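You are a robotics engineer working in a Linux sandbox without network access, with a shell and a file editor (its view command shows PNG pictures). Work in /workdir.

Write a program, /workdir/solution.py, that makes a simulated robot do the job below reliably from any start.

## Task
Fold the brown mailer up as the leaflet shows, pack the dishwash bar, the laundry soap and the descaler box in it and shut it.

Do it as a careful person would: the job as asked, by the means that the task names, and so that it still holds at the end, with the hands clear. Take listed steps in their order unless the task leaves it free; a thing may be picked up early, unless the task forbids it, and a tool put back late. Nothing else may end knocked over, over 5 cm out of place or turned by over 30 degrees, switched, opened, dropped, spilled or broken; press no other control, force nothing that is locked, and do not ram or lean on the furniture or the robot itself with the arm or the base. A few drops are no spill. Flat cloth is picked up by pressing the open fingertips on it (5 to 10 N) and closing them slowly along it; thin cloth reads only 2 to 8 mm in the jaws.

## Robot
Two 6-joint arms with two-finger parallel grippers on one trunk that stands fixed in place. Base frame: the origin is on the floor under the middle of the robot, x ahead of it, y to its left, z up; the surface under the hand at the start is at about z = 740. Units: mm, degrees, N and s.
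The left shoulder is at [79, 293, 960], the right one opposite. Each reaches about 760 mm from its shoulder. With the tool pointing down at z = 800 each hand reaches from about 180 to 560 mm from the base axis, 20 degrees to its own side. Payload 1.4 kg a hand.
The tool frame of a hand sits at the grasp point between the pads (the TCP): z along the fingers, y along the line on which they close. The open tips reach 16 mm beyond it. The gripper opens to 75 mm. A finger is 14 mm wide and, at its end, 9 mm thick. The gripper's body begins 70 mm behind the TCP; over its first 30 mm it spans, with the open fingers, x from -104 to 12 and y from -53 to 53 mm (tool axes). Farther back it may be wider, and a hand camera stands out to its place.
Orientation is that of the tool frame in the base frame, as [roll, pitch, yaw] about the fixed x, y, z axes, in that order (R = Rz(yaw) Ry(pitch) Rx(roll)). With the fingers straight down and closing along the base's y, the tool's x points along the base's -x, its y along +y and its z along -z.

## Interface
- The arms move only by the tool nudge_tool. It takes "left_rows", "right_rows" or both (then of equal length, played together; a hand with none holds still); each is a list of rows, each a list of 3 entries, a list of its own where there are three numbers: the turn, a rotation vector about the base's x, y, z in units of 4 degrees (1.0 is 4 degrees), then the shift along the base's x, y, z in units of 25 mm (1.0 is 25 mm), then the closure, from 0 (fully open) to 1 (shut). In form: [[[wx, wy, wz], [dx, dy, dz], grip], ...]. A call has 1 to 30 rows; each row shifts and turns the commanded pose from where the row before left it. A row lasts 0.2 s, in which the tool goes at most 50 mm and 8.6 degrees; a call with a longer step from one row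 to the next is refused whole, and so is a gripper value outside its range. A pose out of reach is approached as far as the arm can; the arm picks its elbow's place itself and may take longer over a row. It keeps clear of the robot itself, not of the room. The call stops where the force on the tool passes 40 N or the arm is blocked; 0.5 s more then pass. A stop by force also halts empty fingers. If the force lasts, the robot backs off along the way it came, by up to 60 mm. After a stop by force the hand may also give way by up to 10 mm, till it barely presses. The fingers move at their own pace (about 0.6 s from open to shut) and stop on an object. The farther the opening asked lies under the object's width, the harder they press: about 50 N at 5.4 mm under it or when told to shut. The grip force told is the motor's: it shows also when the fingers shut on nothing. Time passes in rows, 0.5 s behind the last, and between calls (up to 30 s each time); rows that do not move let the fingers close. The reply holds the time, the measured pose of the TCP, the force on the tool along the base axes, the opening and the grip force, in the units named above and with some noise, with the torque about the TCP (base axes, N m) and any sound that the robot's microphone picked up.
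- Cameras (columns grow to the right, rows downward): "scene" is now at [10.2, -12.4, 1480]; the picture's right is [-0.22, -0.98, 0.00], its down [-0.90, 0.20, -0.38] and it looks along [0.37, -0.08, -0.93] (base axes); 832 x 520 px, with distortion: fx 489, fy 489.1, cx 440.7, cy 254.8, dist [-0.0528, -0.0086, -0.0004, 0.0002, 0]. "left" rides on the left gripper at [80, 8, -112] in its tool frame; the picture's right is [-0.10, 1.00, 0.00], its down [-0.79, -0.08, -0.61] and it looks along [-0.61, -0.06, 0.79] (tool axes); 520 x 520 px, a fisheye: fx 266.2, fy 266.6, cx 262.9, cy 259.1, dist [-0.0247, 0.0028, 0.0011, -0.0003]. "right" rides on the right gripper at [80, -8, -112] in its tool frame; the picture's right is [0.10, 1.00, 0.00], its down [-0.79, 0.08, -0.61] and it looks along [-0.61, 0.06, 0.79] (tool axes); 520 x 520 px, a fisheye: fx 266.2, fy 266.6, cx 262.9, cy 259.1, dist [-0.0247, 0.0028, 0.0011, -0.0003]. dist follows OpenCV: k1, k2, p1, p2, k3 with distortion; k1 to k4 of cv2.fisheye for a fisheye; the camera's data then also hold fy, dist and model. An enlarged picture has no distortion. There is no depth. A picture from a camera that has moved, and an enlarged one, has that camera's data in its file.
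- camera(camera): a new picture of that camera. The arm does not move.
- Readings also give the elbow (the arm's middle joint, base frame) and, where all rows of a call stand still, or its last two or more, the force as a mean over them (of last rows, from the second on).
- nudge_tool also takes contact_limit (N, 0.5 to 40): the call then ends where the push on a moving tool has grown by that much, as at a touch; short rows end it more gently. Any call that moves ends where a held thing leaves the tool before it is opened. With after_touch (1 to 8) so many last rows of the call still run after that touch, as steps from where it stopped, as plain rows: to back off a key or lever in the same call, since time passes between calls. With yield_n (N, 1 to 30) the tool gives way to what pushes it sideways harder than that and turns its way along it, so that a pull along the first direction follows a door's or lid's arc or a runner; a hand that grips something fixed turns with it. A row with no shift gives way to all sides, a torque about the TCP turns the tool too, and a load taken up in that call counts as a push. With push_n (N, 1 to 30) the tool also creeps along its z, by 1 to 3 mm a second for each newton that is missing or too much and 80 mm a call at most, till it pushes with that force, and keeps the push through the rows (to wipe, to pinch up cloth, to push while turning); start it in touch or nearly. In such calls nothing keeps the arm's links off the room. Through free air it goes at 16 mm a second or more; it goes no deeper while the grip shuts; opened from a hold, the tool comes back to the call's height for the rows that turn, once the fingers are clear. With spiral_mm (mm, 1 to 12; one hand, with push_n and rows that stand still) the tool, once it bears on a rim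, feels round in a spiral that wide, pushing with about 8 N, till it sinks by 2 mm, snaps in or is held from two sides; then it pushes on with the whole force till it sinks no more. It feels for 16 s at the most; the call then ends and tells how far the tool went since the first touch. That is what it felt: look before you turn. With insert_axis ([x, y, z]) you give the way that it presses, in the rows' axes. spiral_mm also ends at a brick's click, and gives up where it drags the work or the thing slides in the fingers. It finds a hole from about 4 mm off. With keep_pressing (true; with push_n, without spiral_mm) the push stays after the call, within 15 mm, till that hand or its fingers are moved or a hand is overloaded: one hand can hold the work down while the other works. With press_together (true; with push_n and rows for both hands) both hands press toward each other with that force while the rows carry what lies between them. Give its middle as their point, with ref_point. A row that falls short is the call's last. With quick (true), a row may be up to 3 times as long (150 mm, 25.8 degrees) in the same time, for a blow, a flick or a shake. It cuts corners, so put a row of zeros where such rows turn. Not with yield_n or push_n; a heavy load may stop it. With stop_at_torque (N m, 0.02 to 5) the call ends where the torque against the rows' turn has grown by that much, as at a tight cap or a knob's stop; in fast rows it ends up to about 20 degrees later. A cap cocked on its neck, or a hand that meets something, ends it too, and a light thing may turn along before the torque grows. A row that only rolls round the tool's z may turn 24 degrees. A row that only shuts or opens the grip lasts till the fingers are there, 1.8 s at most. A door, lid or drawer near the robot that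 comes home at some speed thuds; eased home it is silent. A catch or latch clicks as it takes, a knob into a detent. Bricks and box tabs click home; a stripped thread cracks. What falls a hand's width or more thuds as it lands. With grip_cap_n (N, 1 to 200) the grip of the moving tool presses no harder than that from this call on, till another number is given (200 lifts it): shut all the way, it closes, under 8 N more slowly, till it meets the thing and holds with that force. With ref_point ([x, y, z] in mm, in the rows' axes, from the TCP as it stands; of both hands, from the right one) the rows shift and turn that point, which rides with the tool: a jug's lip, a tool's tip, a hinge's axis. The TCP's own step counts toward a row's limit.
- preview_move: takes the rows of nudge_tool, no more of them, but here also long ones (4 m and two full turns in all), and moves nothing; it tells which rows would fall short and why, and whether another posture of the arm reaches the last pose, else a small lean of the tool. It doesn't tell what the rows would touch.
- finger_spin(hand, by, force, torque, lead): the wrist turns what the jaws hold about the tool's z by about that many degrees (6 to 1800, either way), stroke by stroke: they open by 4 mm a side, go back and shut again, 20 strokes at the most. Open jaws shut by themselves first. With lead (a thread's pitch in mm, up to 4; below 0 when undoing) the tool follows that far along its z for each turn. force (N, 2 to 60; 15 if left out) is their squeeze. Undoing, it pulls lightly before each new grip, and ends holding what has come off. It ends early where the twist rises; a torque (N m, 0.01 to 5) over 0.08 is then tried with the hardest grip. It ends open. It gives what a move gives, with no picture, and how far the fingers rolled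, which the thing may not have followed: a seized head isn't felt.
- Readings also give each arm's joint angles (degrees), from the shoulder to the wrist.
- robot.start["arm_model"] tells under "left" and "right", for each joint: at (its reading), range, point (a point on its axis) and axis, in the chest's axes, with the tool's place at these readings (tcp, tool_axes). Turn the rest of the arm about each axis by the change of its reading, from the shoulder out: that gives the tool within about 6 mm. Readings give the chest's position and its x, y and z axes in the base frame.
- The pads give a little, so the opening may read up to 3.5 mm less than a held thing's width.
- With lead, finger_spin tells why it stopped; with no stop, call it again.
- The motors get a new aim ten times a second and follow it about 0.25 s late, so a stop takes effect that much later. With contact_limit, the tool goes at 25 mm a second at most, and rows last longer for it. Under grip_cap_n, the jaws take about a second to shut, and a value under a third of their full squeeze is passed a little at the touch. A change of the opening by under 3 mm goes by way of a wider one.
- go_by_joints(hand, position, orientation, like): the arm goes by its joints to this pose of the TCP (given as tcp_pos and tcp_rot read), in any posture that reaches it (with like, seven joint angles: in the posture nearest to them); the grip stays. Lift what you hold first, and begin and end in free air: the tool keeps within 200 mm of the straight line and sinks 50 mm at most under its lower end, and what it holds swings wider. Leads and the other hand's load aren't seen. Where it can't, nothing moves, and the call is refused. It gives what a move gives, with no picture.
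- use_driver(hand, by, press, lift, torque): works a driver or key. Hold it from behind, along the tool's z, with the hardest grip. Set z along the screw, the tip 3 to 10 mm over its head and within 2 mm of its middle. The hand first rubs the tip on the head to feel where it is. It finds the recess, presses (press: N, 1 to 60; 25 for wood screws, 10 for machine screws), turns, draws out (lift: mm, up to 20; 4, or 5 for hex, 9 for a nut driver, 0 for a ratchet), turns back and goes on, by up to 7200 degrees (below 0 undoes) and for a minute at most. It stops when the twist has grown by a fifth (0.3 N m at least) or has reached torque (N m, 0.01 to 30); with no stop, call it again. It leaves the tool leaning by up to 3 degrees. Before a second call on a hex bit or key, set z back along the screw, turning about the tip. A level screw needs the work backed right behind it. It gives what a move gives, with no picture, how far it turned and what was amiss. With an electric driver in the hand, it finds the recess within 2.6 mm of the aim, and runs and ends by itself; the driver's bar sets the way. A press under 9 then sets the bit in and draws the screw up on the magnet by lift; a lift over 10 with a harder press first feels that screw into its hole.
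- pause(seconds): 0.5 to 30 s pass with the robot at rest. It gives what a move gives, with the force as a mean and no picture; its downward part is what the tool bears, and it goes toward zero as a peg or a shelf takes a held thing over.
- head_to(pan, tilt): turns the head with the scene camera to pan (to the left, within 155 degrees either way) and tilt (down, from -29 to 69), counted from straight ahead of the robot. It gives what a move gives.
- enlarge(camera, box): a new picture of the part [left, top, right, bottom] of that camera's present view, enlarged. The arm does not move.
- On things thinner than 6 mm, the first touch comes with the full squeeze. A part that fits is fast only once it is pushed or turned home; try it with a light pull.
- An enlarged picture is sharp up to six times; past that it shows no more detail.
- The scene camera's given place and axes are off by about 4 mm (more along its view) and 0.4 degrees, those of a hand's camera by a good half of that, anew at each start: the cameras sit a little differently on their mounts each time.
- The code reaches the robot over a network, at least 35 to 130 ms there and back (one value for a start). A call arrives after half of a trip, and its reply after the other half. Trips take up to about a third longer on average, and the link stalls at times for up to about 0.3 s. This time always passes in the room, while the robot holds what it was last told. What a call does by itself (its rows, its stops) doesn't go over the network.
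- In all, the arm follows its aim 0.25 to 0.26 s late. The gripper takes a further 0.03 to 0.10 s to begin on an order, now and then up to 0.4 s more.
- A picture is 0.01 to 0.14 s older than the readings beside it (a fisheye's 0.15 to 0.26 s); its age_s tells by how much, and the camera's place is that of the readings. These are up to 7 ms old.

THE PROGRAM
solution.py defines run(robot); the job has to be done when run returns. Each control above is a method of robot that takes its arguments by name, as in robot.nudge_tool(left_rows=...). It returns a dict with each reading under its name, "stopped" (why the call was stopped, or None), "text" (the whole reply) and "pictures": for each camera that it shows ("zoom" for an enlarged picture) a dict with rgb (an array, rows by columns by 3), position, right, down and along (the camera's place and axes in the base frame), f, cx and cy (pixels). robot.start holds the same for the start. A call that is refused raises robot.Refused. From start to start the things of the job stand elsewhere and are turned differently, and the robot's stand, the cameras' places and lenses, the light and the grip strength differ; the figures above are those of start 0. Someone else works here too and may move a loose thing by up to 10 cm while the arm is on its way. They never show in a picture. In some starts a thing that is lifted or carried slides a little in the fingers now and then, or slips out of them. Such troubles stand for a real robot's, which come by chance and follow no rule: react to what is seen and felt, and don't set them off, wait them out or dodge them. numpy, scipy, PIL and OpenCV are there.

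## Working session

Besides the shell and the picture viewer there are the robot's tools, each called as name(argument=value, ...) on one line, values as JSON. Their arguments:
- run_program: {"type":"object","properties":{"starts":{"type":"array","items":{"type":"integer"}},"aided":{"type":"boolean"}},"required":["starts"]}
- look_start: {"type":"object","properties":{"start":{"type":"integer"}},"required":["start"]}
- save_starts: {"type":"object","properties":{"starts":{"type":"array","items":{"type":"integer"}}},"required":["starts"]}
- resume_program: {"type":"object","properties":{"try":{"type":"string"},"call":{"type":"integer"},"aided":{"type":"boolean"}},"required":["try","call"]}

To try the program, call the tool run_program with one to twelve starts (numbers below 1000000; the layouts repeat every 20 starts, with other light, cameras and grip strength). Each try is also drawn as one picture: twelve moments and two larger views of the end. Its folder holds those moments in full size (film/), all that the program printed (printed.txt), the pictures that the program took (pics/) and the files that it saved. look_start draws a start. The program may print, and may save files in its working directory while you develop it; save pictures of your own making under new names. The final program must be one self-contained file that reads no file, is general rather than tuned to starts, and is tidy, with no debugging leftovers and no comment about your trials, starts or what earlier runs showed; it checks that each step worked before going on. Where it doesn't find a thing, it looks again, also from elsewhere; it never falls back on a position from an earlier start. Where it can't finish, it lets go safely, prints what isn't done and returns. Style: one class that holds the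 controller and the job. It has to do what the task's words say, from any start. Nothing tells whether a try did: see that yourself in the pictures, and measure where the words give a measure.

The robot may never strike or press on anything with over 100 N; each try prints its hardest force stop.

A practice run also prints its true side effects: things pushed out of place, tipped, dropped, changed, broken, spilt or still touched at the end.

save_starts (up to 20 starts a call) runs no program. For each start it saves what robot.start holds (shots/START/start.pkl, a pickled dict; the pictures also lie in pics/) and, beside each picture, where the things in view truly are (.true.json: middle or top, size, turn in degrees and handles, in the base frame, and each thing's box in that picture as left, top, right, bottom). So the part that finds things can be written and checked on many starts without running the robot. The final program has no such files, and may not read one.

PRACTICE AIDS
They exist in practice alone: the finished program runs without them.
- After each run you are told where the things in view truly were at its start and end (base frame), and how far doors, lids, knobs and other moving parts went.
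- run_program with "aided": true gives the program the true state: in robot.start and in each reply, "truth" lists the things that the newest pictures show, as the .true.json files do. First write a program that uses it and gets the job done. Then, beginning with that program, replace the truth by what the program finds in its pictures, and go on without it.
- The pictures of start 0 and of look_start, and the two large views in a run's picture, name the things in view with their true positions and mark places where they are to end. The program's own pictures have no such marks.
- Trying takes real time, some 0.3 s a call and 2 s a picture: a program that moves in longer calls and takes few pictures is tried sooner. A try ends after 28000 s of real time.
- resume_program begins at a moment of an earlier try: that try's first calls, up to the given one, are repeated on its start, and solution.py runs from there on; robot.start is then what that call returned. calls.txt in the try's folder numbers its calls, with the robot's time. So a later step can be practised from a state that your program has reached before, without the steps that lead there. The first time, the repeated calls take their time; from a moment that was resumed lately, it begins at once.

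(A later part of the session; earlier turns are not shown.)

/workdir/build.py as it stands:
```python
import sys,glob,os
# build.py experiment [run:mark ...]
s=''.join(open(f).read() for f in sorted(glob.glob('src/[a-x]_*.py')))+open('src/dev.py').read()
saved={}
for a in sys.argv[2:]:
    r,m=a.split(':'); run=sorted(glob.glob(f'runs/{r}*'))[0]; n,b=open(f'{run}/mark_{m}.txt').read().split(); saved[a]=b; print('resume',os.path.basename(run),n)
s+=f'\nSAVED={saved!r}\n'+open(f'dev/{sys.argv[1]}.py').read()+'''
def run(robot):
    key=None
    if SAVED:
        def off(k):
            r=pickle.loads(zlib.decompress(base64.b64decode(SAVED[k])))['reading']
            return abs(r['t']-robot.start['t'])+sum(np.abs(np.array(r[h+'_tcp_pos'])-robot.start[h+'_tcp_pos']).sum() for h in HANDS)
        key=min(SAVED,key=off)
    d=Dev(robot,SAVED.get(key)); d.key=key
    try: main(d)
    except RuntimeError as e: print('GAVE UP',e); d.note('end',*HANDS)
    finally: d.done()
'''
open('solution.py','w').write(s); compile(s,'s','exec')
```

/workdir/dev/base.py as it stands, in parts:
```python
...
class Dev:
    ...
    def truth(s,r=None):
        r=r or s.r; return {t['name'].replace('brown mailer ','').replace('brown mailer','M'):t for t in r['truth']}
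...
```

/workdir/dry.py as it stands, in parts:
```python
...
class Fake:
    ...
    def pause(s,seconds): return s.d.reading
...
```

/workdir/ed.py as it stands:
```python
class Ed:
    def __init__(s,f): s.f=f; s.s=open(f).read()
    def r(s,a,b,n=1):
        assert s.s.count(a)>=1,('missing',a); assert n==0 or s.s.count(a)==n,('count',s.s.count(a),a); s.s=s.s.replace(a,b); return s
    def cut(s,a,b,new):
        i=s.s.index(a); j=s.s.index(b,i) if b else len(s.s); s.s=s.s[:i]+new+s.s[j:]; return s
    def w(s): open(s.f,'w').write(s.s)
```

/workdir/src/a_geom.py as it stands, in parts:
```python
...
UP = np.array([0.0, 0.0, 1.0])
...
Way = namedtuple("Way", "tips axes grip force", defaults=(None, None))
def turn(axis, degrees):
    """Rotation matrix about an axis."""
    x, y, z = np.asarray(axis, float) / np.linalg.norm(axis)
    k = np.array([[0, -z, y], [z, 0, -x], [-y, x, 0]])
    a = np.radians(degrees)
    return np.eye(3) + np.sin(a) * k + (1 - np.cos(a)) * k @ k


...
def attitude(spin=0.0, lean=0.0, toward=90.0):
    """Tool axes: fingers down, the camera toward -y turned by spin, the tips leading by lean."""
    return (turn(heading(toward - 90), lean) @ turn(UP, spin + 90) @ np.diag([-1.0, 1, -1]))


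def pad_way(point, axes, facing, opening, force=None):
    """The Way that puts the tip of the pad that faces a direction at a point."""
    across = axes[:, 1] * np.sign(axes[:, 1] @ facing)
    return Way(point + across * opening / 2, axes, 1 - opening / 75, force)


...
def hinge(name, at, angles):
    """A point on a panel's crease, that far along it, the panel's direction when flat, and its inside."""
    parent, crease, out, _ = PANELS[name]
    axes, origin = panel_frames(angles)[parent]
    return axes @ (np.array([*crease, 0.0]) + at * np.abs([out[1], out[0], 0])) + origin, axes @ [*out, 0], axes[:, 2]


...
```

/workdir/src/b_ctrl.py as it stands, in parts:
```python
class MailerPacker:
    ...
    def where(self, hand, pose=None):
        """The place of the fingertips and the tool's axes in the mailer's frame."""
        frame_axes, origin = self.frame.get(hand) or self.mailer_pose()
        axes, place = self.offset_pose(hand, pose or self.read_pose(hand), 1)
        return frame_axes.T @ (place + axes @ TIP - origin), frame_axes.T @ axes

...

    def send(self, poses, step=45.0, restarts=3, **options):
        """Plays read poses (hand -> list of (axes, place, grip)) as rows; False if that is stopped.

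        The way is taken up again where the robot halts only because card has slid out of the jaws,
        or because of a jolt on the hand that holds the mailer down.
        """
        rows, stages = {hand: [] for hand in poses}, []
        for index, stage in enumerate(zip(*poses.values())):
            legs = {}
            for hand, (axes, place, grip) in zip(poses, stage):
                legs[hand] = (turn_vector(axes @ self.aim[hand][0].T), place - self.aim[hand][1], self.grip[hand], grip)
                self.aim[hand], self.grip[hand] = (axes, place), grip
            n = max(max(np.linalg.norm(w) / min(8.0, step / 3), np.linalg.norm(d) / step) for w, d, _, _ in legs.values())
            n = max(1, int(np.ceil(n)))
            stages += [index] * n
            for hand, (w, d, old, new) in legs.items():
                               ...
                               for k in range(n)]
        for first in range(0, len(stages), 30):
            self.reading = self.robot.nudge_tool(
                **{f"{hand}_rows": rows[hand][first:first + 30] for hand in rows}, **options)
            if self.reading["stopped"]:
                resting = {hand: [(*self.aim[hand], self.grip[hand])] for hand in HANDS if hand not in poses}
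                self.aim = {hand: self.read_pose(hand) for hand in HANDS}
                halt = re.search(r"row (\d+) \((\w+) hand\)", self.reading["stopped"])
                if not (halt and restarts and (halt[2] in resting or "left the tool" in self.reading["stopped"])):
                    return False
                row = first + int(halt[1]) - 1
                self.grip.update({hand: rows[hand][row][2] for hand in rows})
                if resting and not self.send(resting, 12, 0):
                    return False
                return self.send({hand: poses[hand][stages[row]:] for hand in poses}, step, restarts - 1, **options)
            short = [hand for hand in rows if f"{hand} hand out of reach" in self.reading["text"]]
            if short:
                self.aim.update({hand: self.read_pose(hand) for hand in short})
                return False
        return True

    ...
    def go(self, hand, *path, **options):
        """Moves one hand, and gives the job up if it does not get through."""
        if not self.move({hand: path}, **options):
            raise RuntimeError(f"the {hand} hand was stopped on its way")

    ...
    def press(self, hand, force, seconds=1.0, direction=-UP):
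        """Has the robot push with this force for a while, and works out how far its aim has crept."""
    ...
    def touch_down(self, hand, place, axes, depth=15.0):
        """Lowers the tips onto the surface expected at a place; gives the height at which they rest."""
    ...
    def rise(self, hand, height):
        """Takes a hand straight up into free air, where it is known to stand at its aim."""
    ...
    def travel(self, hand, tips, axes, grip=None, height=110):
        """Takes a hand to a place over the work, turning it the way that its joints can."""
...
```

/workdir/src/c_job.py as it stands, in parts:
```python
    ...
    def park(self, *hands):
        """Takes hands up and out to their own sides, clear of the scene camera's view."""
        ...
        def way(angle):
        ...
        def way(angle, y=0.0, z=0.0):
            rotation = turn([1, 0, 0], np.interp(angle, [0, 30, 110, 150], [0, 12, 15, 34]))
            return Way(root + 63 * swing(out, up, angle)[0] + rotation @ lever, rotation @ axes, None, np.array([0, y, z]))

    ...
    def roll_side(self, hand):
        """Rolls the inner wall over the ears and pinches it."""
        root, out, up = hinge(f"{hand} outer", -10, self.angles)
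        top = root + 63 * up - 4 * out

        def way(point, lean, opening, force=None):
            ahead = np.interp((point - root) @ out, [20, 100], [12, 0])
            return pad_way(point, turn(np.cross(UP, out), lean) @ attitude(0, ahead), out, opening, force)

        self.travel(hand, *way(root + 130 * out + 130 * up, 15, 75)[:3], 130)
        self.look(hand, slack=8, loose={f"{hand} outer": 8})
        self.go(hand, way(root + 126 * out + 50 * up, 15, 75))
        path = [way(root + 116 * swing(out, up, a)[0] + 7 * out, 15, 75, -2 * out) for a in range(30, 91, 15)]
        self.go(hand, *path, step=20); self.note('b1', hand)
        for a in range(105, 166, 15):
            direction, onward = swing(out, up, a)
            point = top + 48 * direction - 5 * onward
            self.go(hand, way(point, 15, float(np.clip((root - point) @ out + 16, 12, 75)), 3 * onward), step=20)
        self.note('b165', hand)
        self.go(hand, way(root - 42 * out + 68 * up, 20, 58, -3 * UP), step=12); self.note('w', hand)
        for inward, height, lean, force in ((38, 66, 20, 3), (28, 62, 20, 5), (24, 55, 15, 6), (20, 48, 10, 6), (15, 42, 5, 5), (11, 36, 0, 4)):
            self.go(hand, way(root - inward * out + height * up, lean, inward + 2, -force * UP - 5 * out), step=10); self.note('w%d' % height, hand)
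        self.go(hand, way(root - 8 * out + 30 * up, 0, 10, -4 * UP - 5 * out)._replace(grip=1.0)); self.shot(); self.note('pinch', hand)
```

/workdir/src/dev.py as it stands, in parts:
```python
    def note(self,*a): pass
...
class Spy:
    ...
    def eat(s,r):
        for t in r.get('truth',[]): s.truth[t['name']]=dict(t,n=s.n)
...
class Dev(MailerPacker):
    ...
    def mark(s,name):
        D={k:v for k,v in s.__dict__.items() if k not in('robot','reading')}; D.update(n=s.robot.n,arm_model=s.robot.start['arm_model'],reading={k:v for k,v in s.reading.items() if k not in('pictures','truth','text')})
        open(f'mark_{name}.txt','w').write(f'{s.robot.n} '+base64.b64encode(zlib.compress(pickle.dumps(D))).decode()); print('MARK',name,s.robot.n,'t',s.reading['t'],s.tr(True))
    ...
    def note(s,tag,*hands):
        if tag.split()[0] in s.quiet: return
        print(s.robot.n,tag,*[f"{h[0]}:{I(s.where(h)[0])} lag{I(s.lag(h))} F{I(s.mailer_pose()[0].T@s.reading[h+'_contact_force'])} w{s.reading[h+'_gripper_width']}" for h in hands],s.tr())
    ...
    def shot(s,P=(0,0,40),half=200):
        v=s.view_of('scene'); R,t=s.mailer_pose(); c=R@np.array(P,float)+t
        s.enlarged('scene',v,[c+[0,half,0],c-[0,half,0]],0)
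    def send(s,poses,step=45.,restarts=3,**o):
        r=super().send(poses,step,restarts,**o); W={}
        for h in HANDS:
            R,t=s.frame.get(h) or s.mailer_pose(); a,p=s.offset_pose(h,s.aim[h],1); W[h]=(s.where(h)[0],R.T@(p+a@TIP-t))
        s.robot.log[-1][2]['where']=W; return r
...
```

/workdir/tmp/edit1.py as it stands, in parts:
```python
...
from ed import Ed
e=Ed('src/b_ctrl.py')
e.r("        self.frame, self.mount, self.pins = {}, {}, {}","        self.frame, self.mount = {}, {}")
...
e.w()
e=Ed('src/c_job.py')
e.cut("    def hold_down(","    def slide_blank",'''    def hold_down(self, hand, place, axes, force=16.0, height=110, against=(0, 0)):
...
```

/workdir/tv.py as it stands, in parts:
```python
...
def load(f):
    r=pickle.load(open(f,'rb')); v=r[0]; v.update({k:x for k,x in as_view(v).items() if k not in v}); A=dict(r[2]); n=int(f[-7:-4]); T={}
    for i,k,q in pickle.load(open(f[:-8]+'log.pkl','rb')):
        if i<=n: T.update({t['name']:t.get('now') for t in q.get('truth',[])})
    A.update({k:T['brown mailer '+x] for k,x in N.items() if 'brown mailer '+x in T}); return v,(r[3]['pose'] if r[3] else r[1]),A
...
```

```bash
cd /workdir && python3 - <<'E'
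from ed import Ed
Ed('src/b_ctrl.py').cut('                if resting and not self.send(resting, 12, 0):','            short = [hand','''                ahead = {hand: [(*self.aim[hand], self.grip[hand])] + poses[hand][stages[row]:] for hand in poses}
                stay = {hand: pose * (len(stages) and 1 + stages[-1] + 1 - stages[row]) for hand, pose in resting.items()}
                return self.send({**ahead, **stay}, min(step, 20), restarts - 1, **options)
''').r("stay = {hand: pose * (len(stages) and 1 + stages[-1] + 1 - stages[row]) for hand, pose in resting.items()}","stay = {hand: pose * (stages[-1] - stages[row] + 2) for hand, pose in resting.items()}").r('''                if not (halt and restarts and (halt[2] in resting or "left the tool" in self.reading["stopped"])):''','''                if not (halt and restarts and (halt[2] not in moving or "left the tool" in self.reading["stopped"])):''').r('''        rows, stages = {hand: [] for hand in poses}, []
''','''        rows, stages, moving = {hand: [] for hand in poses}, [], moving or list(poses)
''').r("def send(self, poses, step=45.0, restarts=3, **options):","def send(self, poses, step=45.0, restarts=4, moving=None, **options):").r("restarts - 1, **options)","restarts - 1, moving, **options)").w()
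Ed('src/dev.py').r("def send(s,poses,step=45.,restarts=3,**o):","def send(s,poses,step=45.,restarts=4,moving=None,**o):").r("super().send(poses,step,restarts,**o)","super().send(poses,step,restarts,moving,**o)").w()
Ed('src/c_job.py').r("self.shot(); self.note('pinch', hand)\n","""self.note('pinch', hand); self.shot((100,0,40),90); self.mark('pinch')
        self.reading = self.robot.pause(seconds=2); self.note('wait', hand)
        self.go(hand, (*self.where(hand), 0.75)); self.note('open', hand)
        self.go(hand, (*self.where(hand), 0.5)); self.note('open', hand)
""").w()
E
python3 build.py x1 088_start14:held && python3 dry.py 30
```

```text
resume 088_start14 240
dry 088_start14:held
  mark pinch 381.9
  mark rolled 383.5
```

resume_program(try="088_start14", call=240, aided=true)

```text
start 14: the program ran to its end; ended at 393 s after 23 calls; force stops 0; side effects: parcel left back ear is still touched; parcel right inner is still touched; picture: runs/091_start14/film.png
truly, at the start (base frame, mm): brown mailer middle [324.0, -141.0, 741.0], turned -85.0 degrees; dishwash bar middle [511.0, 231.0, 752.0], turned 101.0 degrees; brown mailer inside top [328.0, -141.0, 743.0], turned -85.0 degrees; laundry soap middle [428.0, 210.0, 752.0], turned 104.0 degrees; descaler box middle [346.0, 190.0, 752.0], turned 107.0 degrees; brown mailer left outer wall middle [312.0, -2.0, 741.0], turned to 0.0 degrees (shut 90.0, open 0.0); brown mailer back wall middle [422.0, -132.0, 741.0], turned to -0.0 degrees (shut 90.0, open 0.0); brown mailer front wall middle [227.0, -150.0, 741.0], turned to 0.0 degrees (shut 90.0, open 0.0); brown mailer left wall top middle [309.0, 33.0, 741.0], turned to 0.0 degrees (shut 90.0, open 0.0); brown mailer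 left back ear middle [409.0, 2.0, 741.0], turned to 0.0 degrees (shut 90.0, open 0.0); brown mailer left front ear middle [216.0, -15.0, 741.0], turned to -0.0 degrees (shut 90.0, open 0.0); bath cleaner card middle [246.0, 574.0, 778.0], turned -90.0 degrees; shelf divider middle [310.0, 397.0, 775.0], turned 0.0 degrees; brown mailer left inner wall middle [306.0, 67.0, 741.0], turned to 0.0 degrees (shut 90.0, open 0.0); shelf divider middle [360.0, 397.0, 775.0], turned 0.0 degrees; brown mailer right outer wall middle [336.0, -280.0, 741.0], turned to 0.0 degrees (shut 90.0, open 0.0)
truly, at the end (base frame, mm): brown mailer middle [379.0, -139.0, 741.0], turned -103.0 degrees; dishwash bar middle [511.0, 231.0, 752.0], turned 101.0 degrees; brown mailer inside top [383.0, -140.0, 743.0], turned -103.0 degrees; laundry soap middle [428.0, 210.0, 752.0], turned 104.0 degrees; descaler box middle [346.0, 190.0, 752.0], turned 107.0 degrees; brown mailer right inner wall middle [360.0, -224.0, 783.0], turned to 87.2 degrees (shut 90.0, open 0.0); brown mailer right wall top middle [355.0, -244.0, 806.0], turned to 59.4 degrees (shut 90.0, open 0.0); brown mailer right outer wall middle [354.0, -246.0, 773.0], turned to 87.9 degrees (shut 90.0, open 0.0); brown mailer left back ear middle [437.0, -45.0, 771.0], turned to 90.5 degrees (shut 90.0, open 0.0); brown mailer right front ear middle [316.0, -233.0, 775.0], turned to 89.2 degrees (shut 90.0, open 0.0); brown mailer right back ear middle [390.0, -249.0, 771.0], turned to 89.5 degrees (shut 90.0, open 0.0); brown mailer left front ear middle [364.0, -21.0, 775.0], turned to 76.6 degrees (shut 90.0, open 0.0); brown mailer left outer wall middle [410.0, -2.0, 742.0], turned to 0.6 degrees (shut 90.0, open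 0.0); brown mailer left wall top middle [418.0, 32.0, 742.0], turned to 0.1 degrees (shut 90.0, open 0.0); brown mailer front wall middle [311.0, -123.0, 773.0], turned to 83.6 degrees (shut 90.0, open 0.0); brown mailer left inner wall middle [426.0, 65.0, 743.0], turned to 0.0 degrees (shut 90.0, open 0.0)
truly, parts that move: brown mailer left outer wall turns from 90 (shut) to 0 (open) degrees: 0 at the start, 0 to 0.7 on the way, 0.6 at the end; brown mailer back wall turns from 90 (shut) to 0 (open) degrees: -0 at the start, -0 to 92 on the way, 91.4 at the end; brown mailer front wall turns from 90 (shut) to 0 (open) degrees: 0 at the start, 0 to 84.6 on the way, 83.6 at the end; brown mailer left wall top turns from 90 (shut) to 0 (open) degrees: 0 at the start, 0 to 0.1 on the way, 0.1 at the end; brown mailer left back ear turns from 90 (shut) to 0 (open) degrees: 0 at the start, 0 to 90.5 on the way, 90.5 at the end; brown mailer left front ear turns from 90 (shut) to 0 (open) degrees: -0 at the start, -0 to 76.7 on the way, 76.6 at the end; brown mailer left inner wall turns from 90 (shut) to 0 (open) degrees: 0 at the start, 0 to 0 on the way, 0 at the end; brown mailer right outer wall turns from 90 (shut) to 0 (open) degrees: 0 at the start, 0 to 90.4 on the way, 87.9 at the end
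244 b1 r:148,-8,109 lag1,2,-1 F1,2,-1 w74.5 low=1 rbe=90 rfe=89 riw=4 rwt=5 row=89 M=(379,-141,-102,0)
249 b165 r:90,-10,75 lag-1,1,2 F1,0,3 w65.1 rfe=94 riw=13 rwt=62 row=90
250 w r:90,-10,62 lag-7,2,4 F0,1,4 w58.2 fw=82 rfe=91 rwt=76 row=87
251 w66 r:87,-10,61 lag8,0,-2 F8,-2,5 w41.3 riw=18 row=88
252 w62 r:91,-11,60 lag4,0,0 F2,1,4 w30.6 lbe=90 rfe=92 riw=31 rwt=73 row=89 M=(379,-139,-103,0)
253 w55 r:92,-12,57 lag4,-1,2 F6,-1,12 w26.2 bw=91 riw=44 row=90
254 w48 r:93,-11,51 lag5,-1,2 F5,-2,10 w22.6 riw=68
   STOP 255 stopped in row 2 (right hand): the held thing left the tool; the commanded pose is now the measured one
256 w42 r:96,-11,44 lag7,-3,0 F6,-2,8 w17.7 rfe=90 riw=88 row=89
257 w36 r:97,-11,39 lag9,-4,1 F4,-2,7 w13.0 riw=99
258 pinch r:98,-11,37 lag8,-4,5 F3,1,22 w8.8 riw=110 rwt=69 row=90
MARK pinch 260 t 387.6 lbe=90 lfe=77 low=1 bw=91 llw=95 fw=82 l=-72 rbe=90 rfe=90 riw=110 rwt=69 row=90 M=(379,-139,-103,0)
261 wait r:99,-11,37 lag9,-4,5 F2,0,21 w8.7 riw=111
262 open r:96,-10,37 lag-2,1,0 F-1,0,-1 w18.8 fw=84 rfe=89 riw=100 rwt=64 row=89
263 open r:94,-10,36 lag-2,0,0 F0,-2,0 w37.5 riw=87 rwt=59 row=88
MARK rolled 263 t 393.3 lbe=90 lfe=77 low=1 bw=91 llw=95 fw=84 l=-72 rbe=90 rfe=89 riw=87 rwt=59 row=88 M=(379,-139,-103,0)
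```

```bash
cd /workdir && ls runs/091_start14/pics | tail -5; python3 -c "
from PIL import Image; import glob
f=sorted(glob.glob('runs/091_start14/pics/*zoom*.png'))[-1]; i=Image.open(f); print(f,i.size); i.save('tmp/m.png')"
```

```text
286_right.png
304_scene.json
304_scene.png
305_zoom.json
305_zoom.png
runs/091_start14/pics/305_zoom.png (832, 518)
```

View /workdir/tmp/m.png

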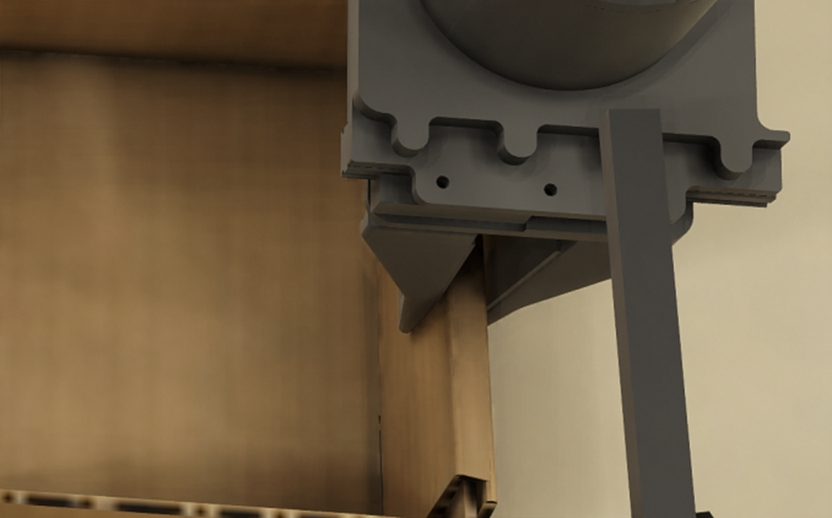

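```bash
cd /workdir && python3 - <<'E'
from ed import Ed
Ed('src/c_job.py').r('''        self.go(hand, way(135, 9), way(105, 9), step=25)
        self.rise(hand, 100)
        self.angles[name] = 80.0''','''        self.reading = self.robot.pause(seconds=8)
        self.go(hand, way(135, 9), way(105, 9), step=25)
        self.rise(hand, 100)
        self.angles[name] = 90.0''').r("pause(seconds=3)","pause(seconds=30)").r('''self.note('w%d' % height, hand)
''','''self.note('w%d' % height, hand)
            if height == 55: self.reading = self.robot.pause(seconds=8)
''').r("self.shot((100,0,40),90); self.mark('pinch')","self.mark('pinch')").w()
Ed('src/dev.py').r("    def eat(s,r):\n        for t in r.get('truth',[]): s.truth[t['name']]=dict(t,n=s.n)","    def eat(s,r):\n        for t in r.get('truth',[]): s.truth[t['name']]=dict(t,n=s.n)").w()
E
python3 build.py x1 085_start14:front && python3 dry.py 30
```

```text
resume 085_start14 149
dry 085_start14:front
  mark ears 312.0
  mark stood 338.8
  mark held 346.0
  mark pinch 362.8
  mark rolled 364.4
```

resume_program(try="085_start14", call=149, aided=true)

```text
start 14: the program ran to its end; ended at 467 s after 118 calls; force stops 0; side effects: parcel left back ear is still touched; parcel right inner is still touched; picture: runs/092_start14/film.png
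truly, at the start (base frame, mm): brown mailer middle [324.0, -141.0, 741.0], turned -85.0 degrees; dishwash bar middle [511.0, 231.0, 752.0], turned 101.0 degrees; brown mailer inside top [328.0, -141.0, 743.0], turned -85.0 degrees; laundry soap middle [428.0, 210.0, 752.0], turned 104.0 degrees; descaler box middle [346.0, 190.0, 752.0], turned 107.0 degrees; brown mailer left outer wall middle [312.0, -2.0, 741.0], turned to 0.0 degrees (shut 90.0, open 0.0); brown mailer back wall middle [422.0, -132.0, 741.0], turned to -0.0 degrees (shut 90.0, open 0.0); brown mailer front wall middle [227.0, -150.0, 741.0], turned to 0.0 degrees (shut 90.0, open 0.0); brown mailer left wall top middle [309.0, 33.0, 741.0], turned to 0.0 degrees (shut 90.0, open 0.0); brown mailer left back ear middle [409.0, 2.0, 741.0], turned to 0.0 degrees (shut 90.0, open 0.0); brown mailer left front ear middle [216.0, -15.0, 741.0], turned to -0.0 degrees (shut 90.0, open 0.0); bath cleaner card middle [246.0, 574.0, 778.0], turned -90.0 degrees; shelf divider middle [310.0, 397.0, 775.0], turned 0.0 degrees; brown mailer left inner wall middle [306.0, 67.0, 741.0], turned to 0.0 degrees (shut 90.0, open 0.0); shelf divider middle [360.0, 397.0, 775.0], turned 0.0 degrees; brown mailer right outer wall middle [336.0, -280.0, 741.0], turned to 0.0 degrees (shut 90.0, open 0.0)
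truly, at the end (base frame, mm): brown mailer middle [373.0, -145.0, 741.0], turned -104.0 degrees; dishwash bar middle [511.0, 231.0, 752.0], turned 101.0 degrees; brown mailer inside top [377.0, -146.0, 743.0], turned -104.0 degrees; laundry soap middle [428.0, 210.0, 752.0], turned 104.0 degrees; descaler box middle [346.0, 190.0, 752.0], turned 107.0 degrees; brown mailer right wall top middle [348.0, -248.0, 804.0], turned to 93.0 degrees (shut 90.0, open 0.0); brown mailer right inner wall middle [353.0, -226.0, 780.0], turned to 50.0 degrees (shut 90.0, open 0.0); brown mailer right outer wall middle [347.0, -251.0, 773.0], turned to 89.1 degrees (shut 90.0, open 0.0); brown mailer right front ear middle [310.0, -238.0, 774.0], turned to 89.8 degrees (shut 90.0, open 0.0); brown mailer left back ear middle [433.0, -52.0, 771.0], turned to 90.9 degrees (shut 90.0, open 0.0); brown mailer right back ear middle [383.0, -256.0, 771.0], turned to 89.6 degrees (shut 90.0, open 0.0); brown mailer left front ear middle [360.0, -33.0, 774.0], turned to 89.6 degrees (shut 90.0, open 0.0); brown mailer left outer wall middle [406.0, -9.0, 742.0], turned to 0.5 degrees (shut 90.0, open 0.0); brown mailer left wall top middle [415.0, 25.0, 742.0], turned to 0.1 degrees (shut 90.0, open 0.0); brown mailer front wall middle [306.0, -128.0, 773.0], turned to 85.2 degrees (shut 90.0, open 0.0); brown mailer left inner wall middle [423.0, 58.0, 742.0], turned to 0.0 degrees (shut 90.0, open 0.0)
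truly, parts that move: brown mailer left outer wall turns from 90 (shut) to 0 (open) degrees: 0 at the start, 0 to 0.5 on the way, 0.5 at the end; brown mailer back wall turns from 90 (shut) to 0 (open) degrees: -0 at the start, -0 to 92 on the way, 91.2 at the end; brown mailer front wall turns from 90 (shut) to 0 (open) degrees: 0 at the start, 0 to 92 on the way, 85.2 at the end; brown mailer left wall top turns from 90 (shut) to 0 (open) degrees: 0 at the start, 0 to 0.1 on the way, 0.1 at the end; brown mailer left back ear turns from 90 (shut) to 0 (open) degrees: 0 at the start, -14.3 to 154.8 on the way, 90.9 at the end; brown mailer left front ear turns from 90 (shut) to 0 (open) degrees: -0 at the start, -6.6 to 152.6 on the way, 89.6 at the end; brown mailer left inner wall turns from 90 (shut) to 0 (open) degrees: 0 at the start, 0 to 0 on the way, 0 at the end; brown mailer right outer wall turns from 90 (shut) to 0 (open) degrees: 0 at the start, 0 to 90.5 on the way, 89.1 at the end
l=-71 rlw=90 M=(368,-153,-104,0)
222 grasp l:-58,-74,47 lag2,1,2 F-1,-2,0 w1.9 
223 tilt l:-57,-59,79 lag1,1,2 F1,1,-1 w1.9 fw=78 bw=70 M=(371,-155,-104,13)
224 under r:236,-22,3 lag20,3,-3 F12,3,14 w0.1 rbe=91 fw=81 row=2 M=(373,-143,-103,11)
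225 set l:-69,-79,46 lag-5,2,4 F-5,1,6 w1.9 r:223,-22,32 lag10,4,-5 F3,2,0 w0.0 riw=9 rwt=9 fw=80 row=11 M=(371,-138,-102,0)
226 up l:-68,-78,46 lag-5,2,4 F-4,-2,4 w1.9 r:117,-25,113 lag3,0,-1 F2,0,1 w0.0 riw=7 rwt=8 row=77 M=(370,-139,-102,0)
227 upright l:-67,-65,47 lag-3,1,5 F-2,-4,2 w1.9 r:117,-25,113 lag3,0,-1 F1,0,1 w0.0 riw=6 rwt=7 fw=92 row=79 M=(372,-142,-103,0)
234 rel r:257,-25,129 lag0,1,-1 F0,0,0 w0.0 riw=1 rwt=1 fw=85 row=44 M=(372,-147,-103,0)
MARK stood 239 t 418.7 riw=1 rwt=1 rfe=92 rbe=91 lfe=90 lbe=86 llw=95 fw=85 bw=70 l=-71 row=44 rlw=90 M=(372,-147,-103,0)
243 grasp l:-107,41,52 lag0,0,4 F1,0,2 w1.5 lbe=90 l=-72 M=(372,-145,-103,0)
244 held l:-106,18,37 lag16,26,23 F0,2,13 w1.5 lbe=89 bw=92 M=(373,-146,-103,0)
MARK held 244 t 427.7 riw=1 rwt=1 rfe=92 rbe=91 lfe=90 lbe=89 llw=95 fw=85 bw=92 l=-72 row=44 rlw=90 M=(373,-146,-103,0)
248 b1 r:147,-9,108 lag1,1,-1 F1,2,0 w74.8 riw=3 rwt=4 row=90
253 b165 r:89,-10,74 lag-2,1,1 F1,-1,2 w65.0 riw=12 rwt=64
254 w r:91,-10,61 lag-6,2,3 F0,2,1 w58.2 rwt=81 row=86
255 w66 r:89,-10,60 lag9,0,-4 F7,-1,5 w40.6 riw=27 rwt=73 lbe=90 row=87 M=(373,-145,-103,0)
256 w62 r:92,-12,58 lag6,0,-2 F2,0,4 w30.6 riw=33 rwt=76 bw=91 row=89 M=(373,-144,-103,0)
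   STOP 257 stopped in row 2 (right hand): the held thing left the tool; the commanded pose is now the measured one
258 w55 r:93,-12,54 lag5,-1,-1 F4,-2,8 w26.2 riw=37 rwt=87 rfe=90 row=88
260 w48 r:95,-12,50 lag6,-2,2 F4,-2,10 w22.0 riw=48 rwt=92 lbe=91 row=89
   STOP 261 stopped in row 2 (right hand): the held thing left the tool; the commanded pose is now the measured one
262 w42 r:96,-12,44 lag7,-4,0 F3,-1,8 w17.5 riw=64 rwt=95 rfe=92 rbe=90 row=90 M=(373,-145,-104,0)
263 w36 r:96,-13,42 lag7,-6,4 F7,-3,25 w16.7 riw=65 fw=86
264 pinch r:98,-15,38 lag8,-9,6 F5,-4,34 w15.4 riw=66 rwt=94
MARK pinch 264 t 461.8 riw=66 rwt=94 rfe=92 rbe=90 lfe=90 lbe=91 llw=95 fw=86 bw=91 l=-72 row=90 rlw=90 M=(373,-145,-104,0)
265 wait r:98,-15,38 lag8,-8,6 F6,-3,34 w15.2 riw=67 rfe=91
266 open r:96,-12,38 lag-2,3,0 F0,2,-2 w18.8 riw=69 rfe=90 fw=85 row=89
267 open r:95,-12,38 lag-1,0,0 F0,0,1 w38.1 riw=50 rwt=93
MARK rolled 267 t 467.2 riw=50 rwt=93 rfe=90 rbe=90 lfe=90 lbe=91 llw=95 fw=85 bw=91 l=-72 row=89 rlw=90 M=(373,-145,-104,0)
```

```bash
cd /workdir && cat > dev/x2.py <<'E'
def main(d):
    hand='right'; root,out,up=hinge('right outer',-10,d.angles)
    def way(inward,h,gap,force=None): return pad_way(root-inward*out+h*up,attitude(),out,inward+gap,force)
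    d.go(hand,way(22,38,2,-3*out)); d.note('open',hand)
    d.go(hand,way(22,16,2,-5*out),step=10); d.note('low',hand)
    w=way(8,18,2,-5*out)
    d.go(hand,w._replace(grip=1.),grip_cap_n=10); d.note('cap10',hand)
    d.go(hand,w._replace(tips=w.tips+4*UP,grip=1.)); d.note('up',hand)
    d.go(hand,w._replace(tips=w.tips+8*UP,grip=1.)); d.note('up',hand)
    for z in (4,0,-4,-8):
        d.go(hand,w._replace(tips=w.tips+z*UP,grip=1.)); d.note('down',hand)
    d.go(hand,(*d.where(hand),.75),grip_cap_n=200); d.note('open',hand)
    d.go(hand,(*d.where(hand),.4)); d.note('open',hand)
E
python3 build.py x2 092_start14:pinch
```

```text
resume 092_start14 264
```

resume_program(try="092_start14", call=264, aided=true)

```text
start 14: the program ran to its end; ended at 473 s after 11 calls; force stops 0; side effects: parcel left back ear is still touched; parcel right inner is still touched; picture: runs/093_start14/film.png
truly, at the start (base frame, mm): brown mailer middle [324.0, -141.0, 741.0], turned -85.0 degrees; dishwash bar middle [511.0, 231.0, 752.0], turned 101.0 degrees; brown mailer inside top [328.0, -141.0, 743.0], turned -85.0 degrees; laundry soap middle [428.0, 210.0, 752.0], turned 104.0 degrees; descaler box middle [346.0, 190.0, 752.0], turned 107.0 degrees; brown mailer left outer wall middle [312.0, -2.0, 741.0], turned to 0.0 degrees (shut 90.0, open 0.0); brown mailer back wall middle [422.0, -132.0, 741.0], turned to -0.0 degrees (shut 90.0, open 0.0); brown mailer front wall middle [227.0, -150.0, 741.0], turned to 0.0 degrees (shut 90.0, open 0.0); brown mailer left wall top middle [309.0, 33.0, 741.0], turned to 0.0 degrees (shut 90.0, open 0.0); brown mailer left back ear middle [409.0, 2.0, 741.0], turned to 0.0 degrees (shut 90.0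, open 0.0); brown mailer left front ear middle [216.0, -15.0, 741.0], turned to -0.0 degrees (shut 90.0, open 0.0); bath cleaner card middle [246.0, 574.0, 778.0], turned -90.0 degrees; shelf divider middle [310.0, 397.0, 775.0], turned 0.0 degrees; brown mailer left inner wall middle [306.0, 67.0, 741.0], turned to 0.0 degrees (shut 90.0, open 0.0); shelf divider middle [360.0, 397.0, 775.0], turned 0.0 degrees; brown mailer right outer wall middle [336.0, -280.0, 741.0], turned to 0.0 degrees (shut 90.0, open 0.0)
truly, at the end (base frame, mm): brown mailer middle [373.0, -145.0, 741.0], turned -103.0 degrees; dishwash bar middle [511.0, 231.0, 752.0], turned 101.0 degrees; brown mailer inside top [377.0, -145.0, 743.0], turned -103.0 degrees; laundry soap middle [428.0, 210.0, 752.0], turned 104.0 degrees; descaler box middle [346.0, 190.0, 752.0], turned 107.0 degrees; brown mailer right outer wall middle [347.0, -250.0, 773.0], turned to 89.0 degrees (shut 90.0, open 0.0); brown mailer right inner wall middle [353.0, -229.0, 778.0], turned to 62.9 degrees (shut 90.0, open 0.0); brown mailer left back ear middle [432.0, -51.0, 771.0], turned to 90.3 degrees (shut 90.0, open 0.0); brown mailer right front ear middle [310.0, -238.0, 774.0], turned to 89.6 degrees (shut 90.0, open 0.0); brown mailer right wall top middle [348.0, -247.0, 805.0], turned to 87.2 degrees (shut 90.0, open 0.0); brown mailer right back ear middle [383.0, -255.0, 771.0], turned to 89.6 degrees (shut 90.0, open 0.0); brown mailer left front ear middle [359.0, -33.0, 774.0], turned to 88.8 degrees (shut 90.0, open 0.0); brown mailer left outer wall middle [405.0, -8.0, 742.0], turned to 0.8 degrees (shut 90.0, open 0.0); brown mailer left wall top middle [413.0, 26.0, 742.0], turned to 0.1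 degrees (shut 90.0, open 0.0); brown mailer front wall middle [305.0, -128.0, 773.0], turned to 84.7 degrees (shut 90.0, open 0.0); brown mailer left inner wall middle [421.0, 59.0, 743.0], turned to 0.0 degrees (shut 90.0, open 0.0)
truly, parts that move: brown mailer left outer wall turns from 90 (shut) to 0 (open) degrees: 0 at the start, 0 to 1.9 on the way, 0.8 at the end; brown mailer back wall turns from 90 (shut) to 0 (open) degrees: -0 at the start, -0 to 92 on the way, 91.2 at the end; brown mailer front wall turns from 90 (shut) to 0 (open) degrees: 0 at the start, 0 to 92 on the way, 84.7 at the end; brown mailer left wall top turns from 90 (shut) to 0 (open) degrees: 0 at the start, 0 to 0.1 on the way, 0.1 at the end; brown mailer left back ear turns from 90 (shut) to 0 (open) degrees: 0 at the start, -14.3 to 154.7 on the way, 90.3 at the end; brown mailer left front ear turns from 90 (shut) to 0 (open) degrees: -0 at the start, -6.6 to 151.6 on the way, 88.8 at the end; brown mailer left inner wall turns from 90 (shut) to 0 (open) degrees: 0 at the start, 0 to 0 on the way, 0 at the end; brown mailer right outer wall turns from 90 (shut) to 0 (open) degrees: 0 at the start, 0 to 90.5 on the way, 89 at the end
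265 open r:94,-12,40 lag5,-4,0 F1,2,-2 w22.6 rwt=87 riw=67 row=89 lbe=90 rfe=90 lfe=89 low=1 fw=85 M=(372,-144,-104,0)
266 low r:92,-11,21 lag9,-5,3 F0,0,4 w26.8 rwt=90 riw=70
267 cap10 r:95,-10,20 lag5,-4,0 F0,2,1 w21.9 rwt=89 riw=75
268 up r:95,-10,23 lag5,-4,-1 F2,-1,-1 w21.8 lbe=91 M=(372,-144,-104,1)
269 up r:95,-9,27 lag5,-3,-1 F0,0,-5 w21.5 riw=76 low=2 M=(373,-144,-103,2)
270 down r:95,-10,24 lag5,-4,0 F2,0,-1 w21.4 M=(373,-145,-103,1)
271 down r:95,-10,21 lag5,-4,1 F1,-1,0 w21.4 lbe=90 low=1 M=(373,-145,-103,0)
272 down r:95,-10,20 lag5,-4,4 F5,-1,11 w20.8 rwt=88 riw=77
273 down r:95,-11,18 lag5,-5,6 F3,1,18 w21.4 
274 open r:95,-10,20 lag0,0,1 F2,1,5 w20.9 riw=78
275 open r:94,-10,20 lag-1,0,0 F-1,1,1 w45.0 rwt=87 riw=63
```

```bash
cd /workdir && cat > dev/x2.py <<'E'
def main(d):
    hand='right'; root,out,up=hinge('right outer',-10,d.angles)
    def way(inward,h,gap,force=None): return pad_way(root-inward*out+h*up,attitude(),out,inward+gap,force)
    d.go(hand,way(26,38,2,-3*out)); d.note('open',hand)
    d.go(hand,way(26,10,2,-4*out),step=10); d.note('low',hand)
    w=way(12,12,2,-4*out)
    d.go(hand,w._replace(grip=1.)); d.note('full',hand); d.mark('full')
    d.reading=d.robot.pause(seconds=2)
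    d.go(hand,w._replace(tips=w.tips+3*UP,grip=1.)); d.note('up',hand)
    d.go(hand,w._replace(tips=w.tips+0*UP,grip=1.)); d.note('down',hand)
    d.go(hand,w._replace(grip=1.),grip_cap_n=6); d.note('cap',hand)
    for z in (-2,-4):
        d.go(hand,w._replace(tips=w.tips+z*UP,grip=1.)); d.note('down',hand)
    d.go(hand,(*d.where(hand),.75),grip_cap_n=200); d.note('open',hand)
    d.go(hand,(*d.where(hand),.4)); d.note('open',hand)
E
python3 build.py x2 092_start14:pinch
```

```text
resume 092_start14 264
```

resume_program(try="092_start14", call=264, aided=true)

```text
start 14: the program ran to its end; ended at 475 s after 11 calls; force stops 0; side effects: parcel lid is still touched; parcel left back ear is still touched; picture: runs/094_start14/film.png
truly, at the start (base frame, mm): brown mailer middle [324.0, -141.0, 741.0], turned -85.0 degrees; dishwash bar middle [511.0, 231.0, 752.0], turned 101.0 degrees; brown mailer inside top [328.0, -141.0, 743.0], turned -85.0 degrees; laundry soap middle [428.0, 210.0, 752.0], turned 104.0 degrees; descaler box middle [346.0, 190.0, 752.0], turned 107.0 degrees; brown mailer left outer wall middle [312.0, -2.0, 741.0], turned to 0.0 degrees (shut 90.0, open 0.0); brown mailer back wall middle [422.0, -132.0, 741.0], turned to -0.0 degrees (shut 90.0, open 0.0); brown mailer front wall middle [227.0, -150.0, 741.0], turned to 0.0 degrees (shut 90.0, open 0.0); brown mailer left wall top middle [309.0, 33.0, 741.0], turned to 0.0 degrees (shut 90.0, open 0.0); brown mailer left back ear middle [409.0, 2.0, 741.0], turned to 0.0 degrees (shut 90.0, open 0.0); brown mailer left front ear middle [216.0, -15.0, 741.0], turned to -0.0 degrees (shut 90.0, open 0.0); bath cleaner card middle [246.0, 574.0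, 778.0], turned -90.0 degrees; shelf divider middle [310.0, 397.0, 775.0], turned 0.0 degrees; brown mailer left inner wall middle [306.0, 67.0, 741.0], turned to 0.0 degrees (shut 90.0, open 0.0); shelf divider middle [360.0, 397.0, 775.0], turned 0.0 degrees; brown mailer right outer wall middle [336.0, -280.0, 741.0], turned to 0.0 degrees (shut 90.0, open 0.0)
truly, at the end (base frame, mm): brown mailer middle [373.0, -144.0, 741.0], turned -104.0 degrees; dishwash bar middle [511.0, 231.0, 752.0], turned 101.0 degrees; brown mailer inside top [376.0, -145.0, 743.0], turned -104.0 degrees; laundry soap middle [428.0, 210.0, 752.0], turned 104.0 degrees; descaler box middle [346.0, 190.0, 752.0], turned 107.0 degrees; brown mailer right outer wall middle [347.0, -250.0, 773.0], turned to 89.9 degrees (shut 90.0, open 0.0); brown mailer right inner wall middle [349.0, -243.0, 776.0], turned to 107.5 degrees (shut 90.0, open 0.0); brown mailer right front ear middle [310.0, -237.0, 774.0], turned to 89.6 degrees (shut 90.0, open 0.0); brown mailer left back ear middle [432.0, -51.0, 771.0], turned to 90.3 degrees (shut 90.0, open 0.0); brown mailer right wall top middle [348.0, -247.0, 806.0], turned to 71.5 degrees (shut 90.0, open 0.0); brown mailer left front ear middle [359.0, -33.0, 774.0], turned to 88.8 degrees (shut 90.0, open 0.0); brown mailer left outer wall middle [405.0, -8.0, 742.0], turned to 0.4 degrees (shut 90.0, open 0.0); brown mailer left wall top middle [413.0, 26.0, 742.0], turned to 0.1 degrees (shut 90.0, open 0.0); brown mailer back wall middle [437.0, -160.0, 773.0], turned to 91.3 degrees (shut 90.0, open 0.0); brown mailer left inner wall middle [421.0, 59.0, 742.0], turned to 0.0 degrees (shut 90.0, open 0.0); brown mailer left lid wing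 middle [519.0, -82.0, 836.0], turned to 95.1 degrees (shut 90.0, open 0.0)
truly, parts that move: brown mailer left outer wall turns from 90 (shut) to 0 (open) degrees: 0 at the start, 0 to 0.4 on the way, 0.4 at the end; brown mailer back wall turns from 90 (shut) to 0 (open) degrees: -0 at the start, -0 to 91.3 on the way, 91.3 at the end; brown mailer front wall turns from 90 (shut) to 0 (open) degrees: 0 at the start, 0 to 84.7 on the way, 84.7 at the end; brown mailer left wall top turns from 90 (shut) to 0 (open) degrees: 0 at the start, 0 to 0.1 on the way, 0.1 at the end; brown mailer left back ear turns from 90 (shut) to 0 (open) degrees: 0 at the start, 0 to 90.3 on the way, 90.3 at the end; brown mailer left front ear turns from 90 (shut) to 0 (open) degrees: -0 at the start, -0 to 88.8 on the way, 88.8 at the end; brown mailer left inner wall turns from 90 (shut) to 0 (open) degrees: 0 at the start, 0 to 0 on the way, 0 at the end; brown mailer right outer wall turns from 90 (shut) to 0 (open) degrees: 0 at the start, 0 to 90 on the way, 89.9 at the end
265 open r:91,-12,40 lag4,-4,1 F5,2,0 w29.4 rwt=87 riw=58 row=89 lbe=90 rfe=90 lfe=89 fw=85 M=(372,-144,-104,0)
266 low r:91,-12,16 lag8,-6,4 F3,-2,11 w27.6 rwt=88 riw=72
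267 full r:101,-12,17 lag10,-5,3 F-1,-1,8 w8.6 rwt=70 riw=110 row=90
MARK full 267 t 464.8 rwt=70 riw=110 row=90 lbe=90 rfe=90 lfe=89 bw=91 llw=95 fw=85 M=(372,-144,-104,0)
269 up r:101,-11,17 lag10,-5,0 F0,-1,2 w8.5 
270 down r:101,-11,17 lag10,-5,3 F1,-3,8 w8.5 
271 cap r:100,-12,17 lag10,-5,3 F2,-3,8 w9.5 
272 down r:100,-12,16 lag9,-5,4 F2,-3,13 w9.5 
273 down r:100,-12,16 lag9,-6,6 F3,-2,19 w9.5 rwt=71 riw=109
274 open r:103,-12,17 lag3,0,2 F2,-2,4 w18.1 riw=108
275 open r:105,-12,18 lag2,0,1 F1,0,0 w44.9 rwt=72 M=(373,-144,-104,0)
```

```bash
cd /workdir && python3 - <<'E'
import pickle
L=pickle.load(open('runs/094_start14/log.pkl','rb'))
for i,k,r in L:
    if i in(267,): print(i,list(r.keys())[-8:],r['text'][:1200])
E
cat > dev/x2.py <<'E'
def main(d):
    hand='right'; root,out,up=hinge('right outer',-10,d.angles)
    d.go(hand,d.where(hand))
    d.go(hand,(*d.where(hand),.75)); d.note('open',hand)
    d.go(hand,(*d.where(hand),.5)); d.note('open',hand)
    d.rise(hand,100); d.park(hand); d.shot((100,0,30),60); d.mark('loose')
    ax=attitude(90); 
    d.travel(hand,root-3*out+80*up,ax,.7)
    z=d.touch_down(hand,root-3*out+67*up,ax); d.note('touch',hand)
    for f in (6,12,20):
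        d.press(hand,f); d.note('p',hand)
    d.rise(hand,100); d.note('up',hand); d.park(hand); d.shot((100,0,30),60)
E
python3 build.py x2 094_start14:full
```

```text
267 ['right_elbow', "right joints allow a turn about the tool's z of", 'chest position', 'chest axes', 'head pan, tilt', 'stops so far', 'truth', 'where'] t: 464.8
left_tcp_pos: [409.9, -46.3, 790.3]
left_tcp_rot: [-178.4, 39.1, 167.2]
left_contact_force: [-2.4, 0.6, 18.5]
left_moment: [-0.16, -0.15, 0.04]
left_gripper_width: 1.7
left_finger_force: 56.3
left_joint angles: [49.2, 40.0, 0.0, 101.3, 4.6, 110.7, 29.5]
left_elbow: [182.5, 152.5, 1159.1]
right_tcp_pos: [336.8, -242.4, 771.6]
right_tcp_rot: [178.9, 1.4, 169.1]
right_contact_force: [-0.8, 0.9, 8.4]
right_moment: [-0.9, -0.22, 0.1]
right_gripper_width: 8.6
right_finger_force: 56.1
right_joint angles: [8.4, 27.4, 0.0, 122.4, 28.5, 89.4, 19.4]
right_elbow: [200.0, -276.8, 1195.8]
right joints allow a turn about the tool's z of: [100.0, -140.0]
chest position: [-0.4, 0.0, 959.9]
chest axes: [[1.0, 0.0, 0.0005], [0.0, 1.0, -0.0002], [-0.0005, 0.0002, 1.0]]
head pan, tilt: [-8.0, 59.9]
stops so far: 1, the hardest at 40 N
resume 094_start14 267
```

resume_program(try="094_start14", call=267, aided=true)

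```text
start 14: the program ran to its end; ended at 488 s after 18 calls; force stops 0; side effects: parcel left back ear is still touched; picture: runs/095_start14/film.png
truly, at the start (base frame, mm): brown mailer middle [324.0, -141.0, 741.0], turned -85.0 degrees; dishwash bar middle [511.0, 231.0, 752.0], turned 101.0 degrees; brown mailer inside top [328.0, -141.0, 743.0], turned -85.0 degrees; laundry soap middle [428.0, 210.0, 752.0], turned 104.0 degrees; descaler box middle [346.0, 190.0, 752.0], turned 107.0 degrees; brown mailer left outer wall middle [312.0, -2.0, 741.0], turned to 0.0 degrees (shut 90.0, open 0.0); brown mailer back wall middle [422.0, -132.0, 741.0], turned to -0.0 degrees (shut 90.0, open 0.0); brown mailer front wall middle [227.0, -150.0, 741.0], turned to 0.0 degrees (shut 90.0, open 0.0); brown mailer left wall top middle [309.0, 33.0, 741.0], turned to 0.0 degrees (shut 90.0, open 0.0); brown mailer left back ear middle [409.0, 2.0, 741.0], turned to 0.0 degrees (shut 90.0, open 0.0); brown mailer left front ear middle [216.0, -15.0, 741.0], turned to -0.0 degrees (shut 90.0, open 0.0); bath cleaner card middle [246.0, 574.0, 778.0], turned -90.0 degrees; shelf divider middle [310.0, 397.0, 775.0], turned 0.0 degrees; brown mailer left inner wall middle [306.0, 67.0, 741.0], turned to 0.0 degrees (shut 90.0, open 0.0); shelf divider middle [360.0, 397.0, 775.0], turned 0.0 degrees; brown mailer right outer wall middle [336.0, -280.0, 741.0], turned to 0.0 degrees (shut 90.0, open 0.0)
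truly, at the end (base frame, mm): brown mailer middle [373.0, -145.0, 741.0], turned -104.0 degrees; dishwash bar middle [511.0, 231.0, 752.0], turned 101.0 degrees; brown mailer inside top [376.0, -146.0, 743.0], turned -104.0 degrees; laundry soap middle [428.0, 210.0, 752.0], turned 104.0 degrees; descaler box middle [346.0, 190.0, 752.0], turned 107.0 degrees; brown mailer left back ear middle [432.0, -51.0, 771.0], turned to 90.3 degrees (shut 90.0, open 0.0); brown mailer left front ear middle [359.0, -33.0, 774.0], turned to 88.8 degrees (shut 90.0, open 0.0); brown mailer left outer wall middle [405.0, -9.0, 742.0], turned to 0.4 degrees (shut 90.0, open 0.0); brown mailer left wall top middle [414.0, 25.0, 742.0], turned to 0.1 degrees (shut 90.0, open 0.0); brown mailer back wall middle [436.0, -160.0, 773.0], turned to 91.5 degrees (shut 90.0, open 0.0); brown mailer left inner wall middle [422.0, 59.0, 742.0], turned to -0.0 degrees (shut 90.0, open 0.0); brown mailer left lid wing middle [518.0, -82.0, 838.0], turned to 95.1 degrees (shut 90.0, open 0.0); brown mailer front wall middle [305.0, -128.0, 773.0], turned to 84.7 degrees (shut 90.0, open 0.0); brown mailer lid middle [498.0, -175.0, 815.0], turned to -82.1 degrees (shut 90.0, open 0.0); brown mailer right inner wall middle [354.0, -223.0, 793.0], turned to 59.2 degrees (shut 90.0, open 0.0); brown mailer right wall top middle [346.0, -252.0, 806.0], turned to 64.7 degrees (shut 90.0, open 0.0)
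truly, parts that move: brown mailer left outer wall turns from 90 (shut) to 0 (open) degrees: 0 at the start, 0 to 0.4 on the way, 0.4 at the end; brown mailer back wall turns from 90 (shut) to 0 (open) degrees: -0 at the start, -0 to 91.5 on the way, 91.5 at the end; brown mailer front wall turns from 90 (shut) to 0 (open) degrees: 0 at the start, 0 to 84.7 on the way, 84.7 at the end; brown mailer left wall top turns from 90 (shut) to 0 (open) degrees: 0 at the start, 0 to 0.1 on the way, 0.1 at the end; brown mailer left back ear turns from 90 (shut) to 0 (open) degrees: 0 at the start, 0 to 90.3 on the way, 90.3 at the end; brown mailer left front ear turns from 90 (shut) to 0 (open) degrees: -0 at the start, -0 to 88.8 on the way, 88.8 at the end; brown mailer left inner wall turns from 90 (shut) to 0 (open) degrees: 0 at the start, 0 to 0 on the way, -0 at the end; brown mailer right outer wall turns from 90 (shut) to 0 (open) degrees: 0 at the start, 0 to 89.9 on the way, 85.1 at the end
269 open r:103,-11,18 lag0,0,0 F0,1,0 w18.2 rwt=69 M=(372,-145,-104,0)
270 open r:103,-11,18 lag0,1,0 F0,-1,0 w37.8 riw=109
MARK loose 275 t 472.8 row=90 riw=76 rfe=90 lbe=90 rwt=67 lfe=89 bw=91 llw=95 fw=85 l=-82 M=(372,-145,-104,0)
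278 press -2.3 r:105,-11,69 lag0,-1,2 F0,0,8 w22.8 row=86 riw=66 rwt=66 bw=92
278 p r:105,-11,69 lag0,-1,2 F0,0,8 w22.8 
279 press 2.8 r:106,-11,68 lag1,-1,4 F-1,-1,13 w22.8 riw=61 rfe=89 rwt=71
279 p r:106,-11,68 lag1,-1,4 F-1,-1,13 w22.8 
280 press 3.9 r:106,-11,67 lag1,-1,6 F-2,-2,21 w22.8 row=85 riw=53 rwt=75
280 p r:106,-11,67 lag1,-1,6 F-2,-2,21 w22.8 
281 up r:107,-13,100 lag1,-2,0 F0,0,0 w22.7 riw=57 rwt=69
```

```bash
cd /workdir && cat > dev/x2.py <<'E'
def main(d):
    hand='right'; root,out,up=hinge('right outer',-10,d.angles)
    d.go(hand,d.where(hand))
    p,ax=d.where(hand)
    d.go(hand,(p,ax,.82)); d.note('open',hand)
    p[2]=54
    d.go(hand,(p,ax),step=15); d.note('up',hand)
    d.go(hand,(p,ax,1.),grip_cap_n=28); d.note('pinch',hand); d.mark('shallow')
    d.go(hand,Way(p,ax,None,-18*UP),step=10); d.note('push',hand)
    d.press(hand,28,1.6)
    for a in (4,4,6):
        q,bx=d.where(hand,d.aim[hand]); d.go(hand,(q,turn([0,1,0],a)@bx),step=10); d.note('lean',hand)
    d.go(hand,d.where(hand))
    d.go(hand,(*d.where(hand),.5),grip_cap_n=200); d.note('open',hand)
    d.rise(hand,100); d.park(hand); d.note('up',hand)
E
python3 build.py x2 094_start14:full
```

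```text
resume 094_start14 267
```

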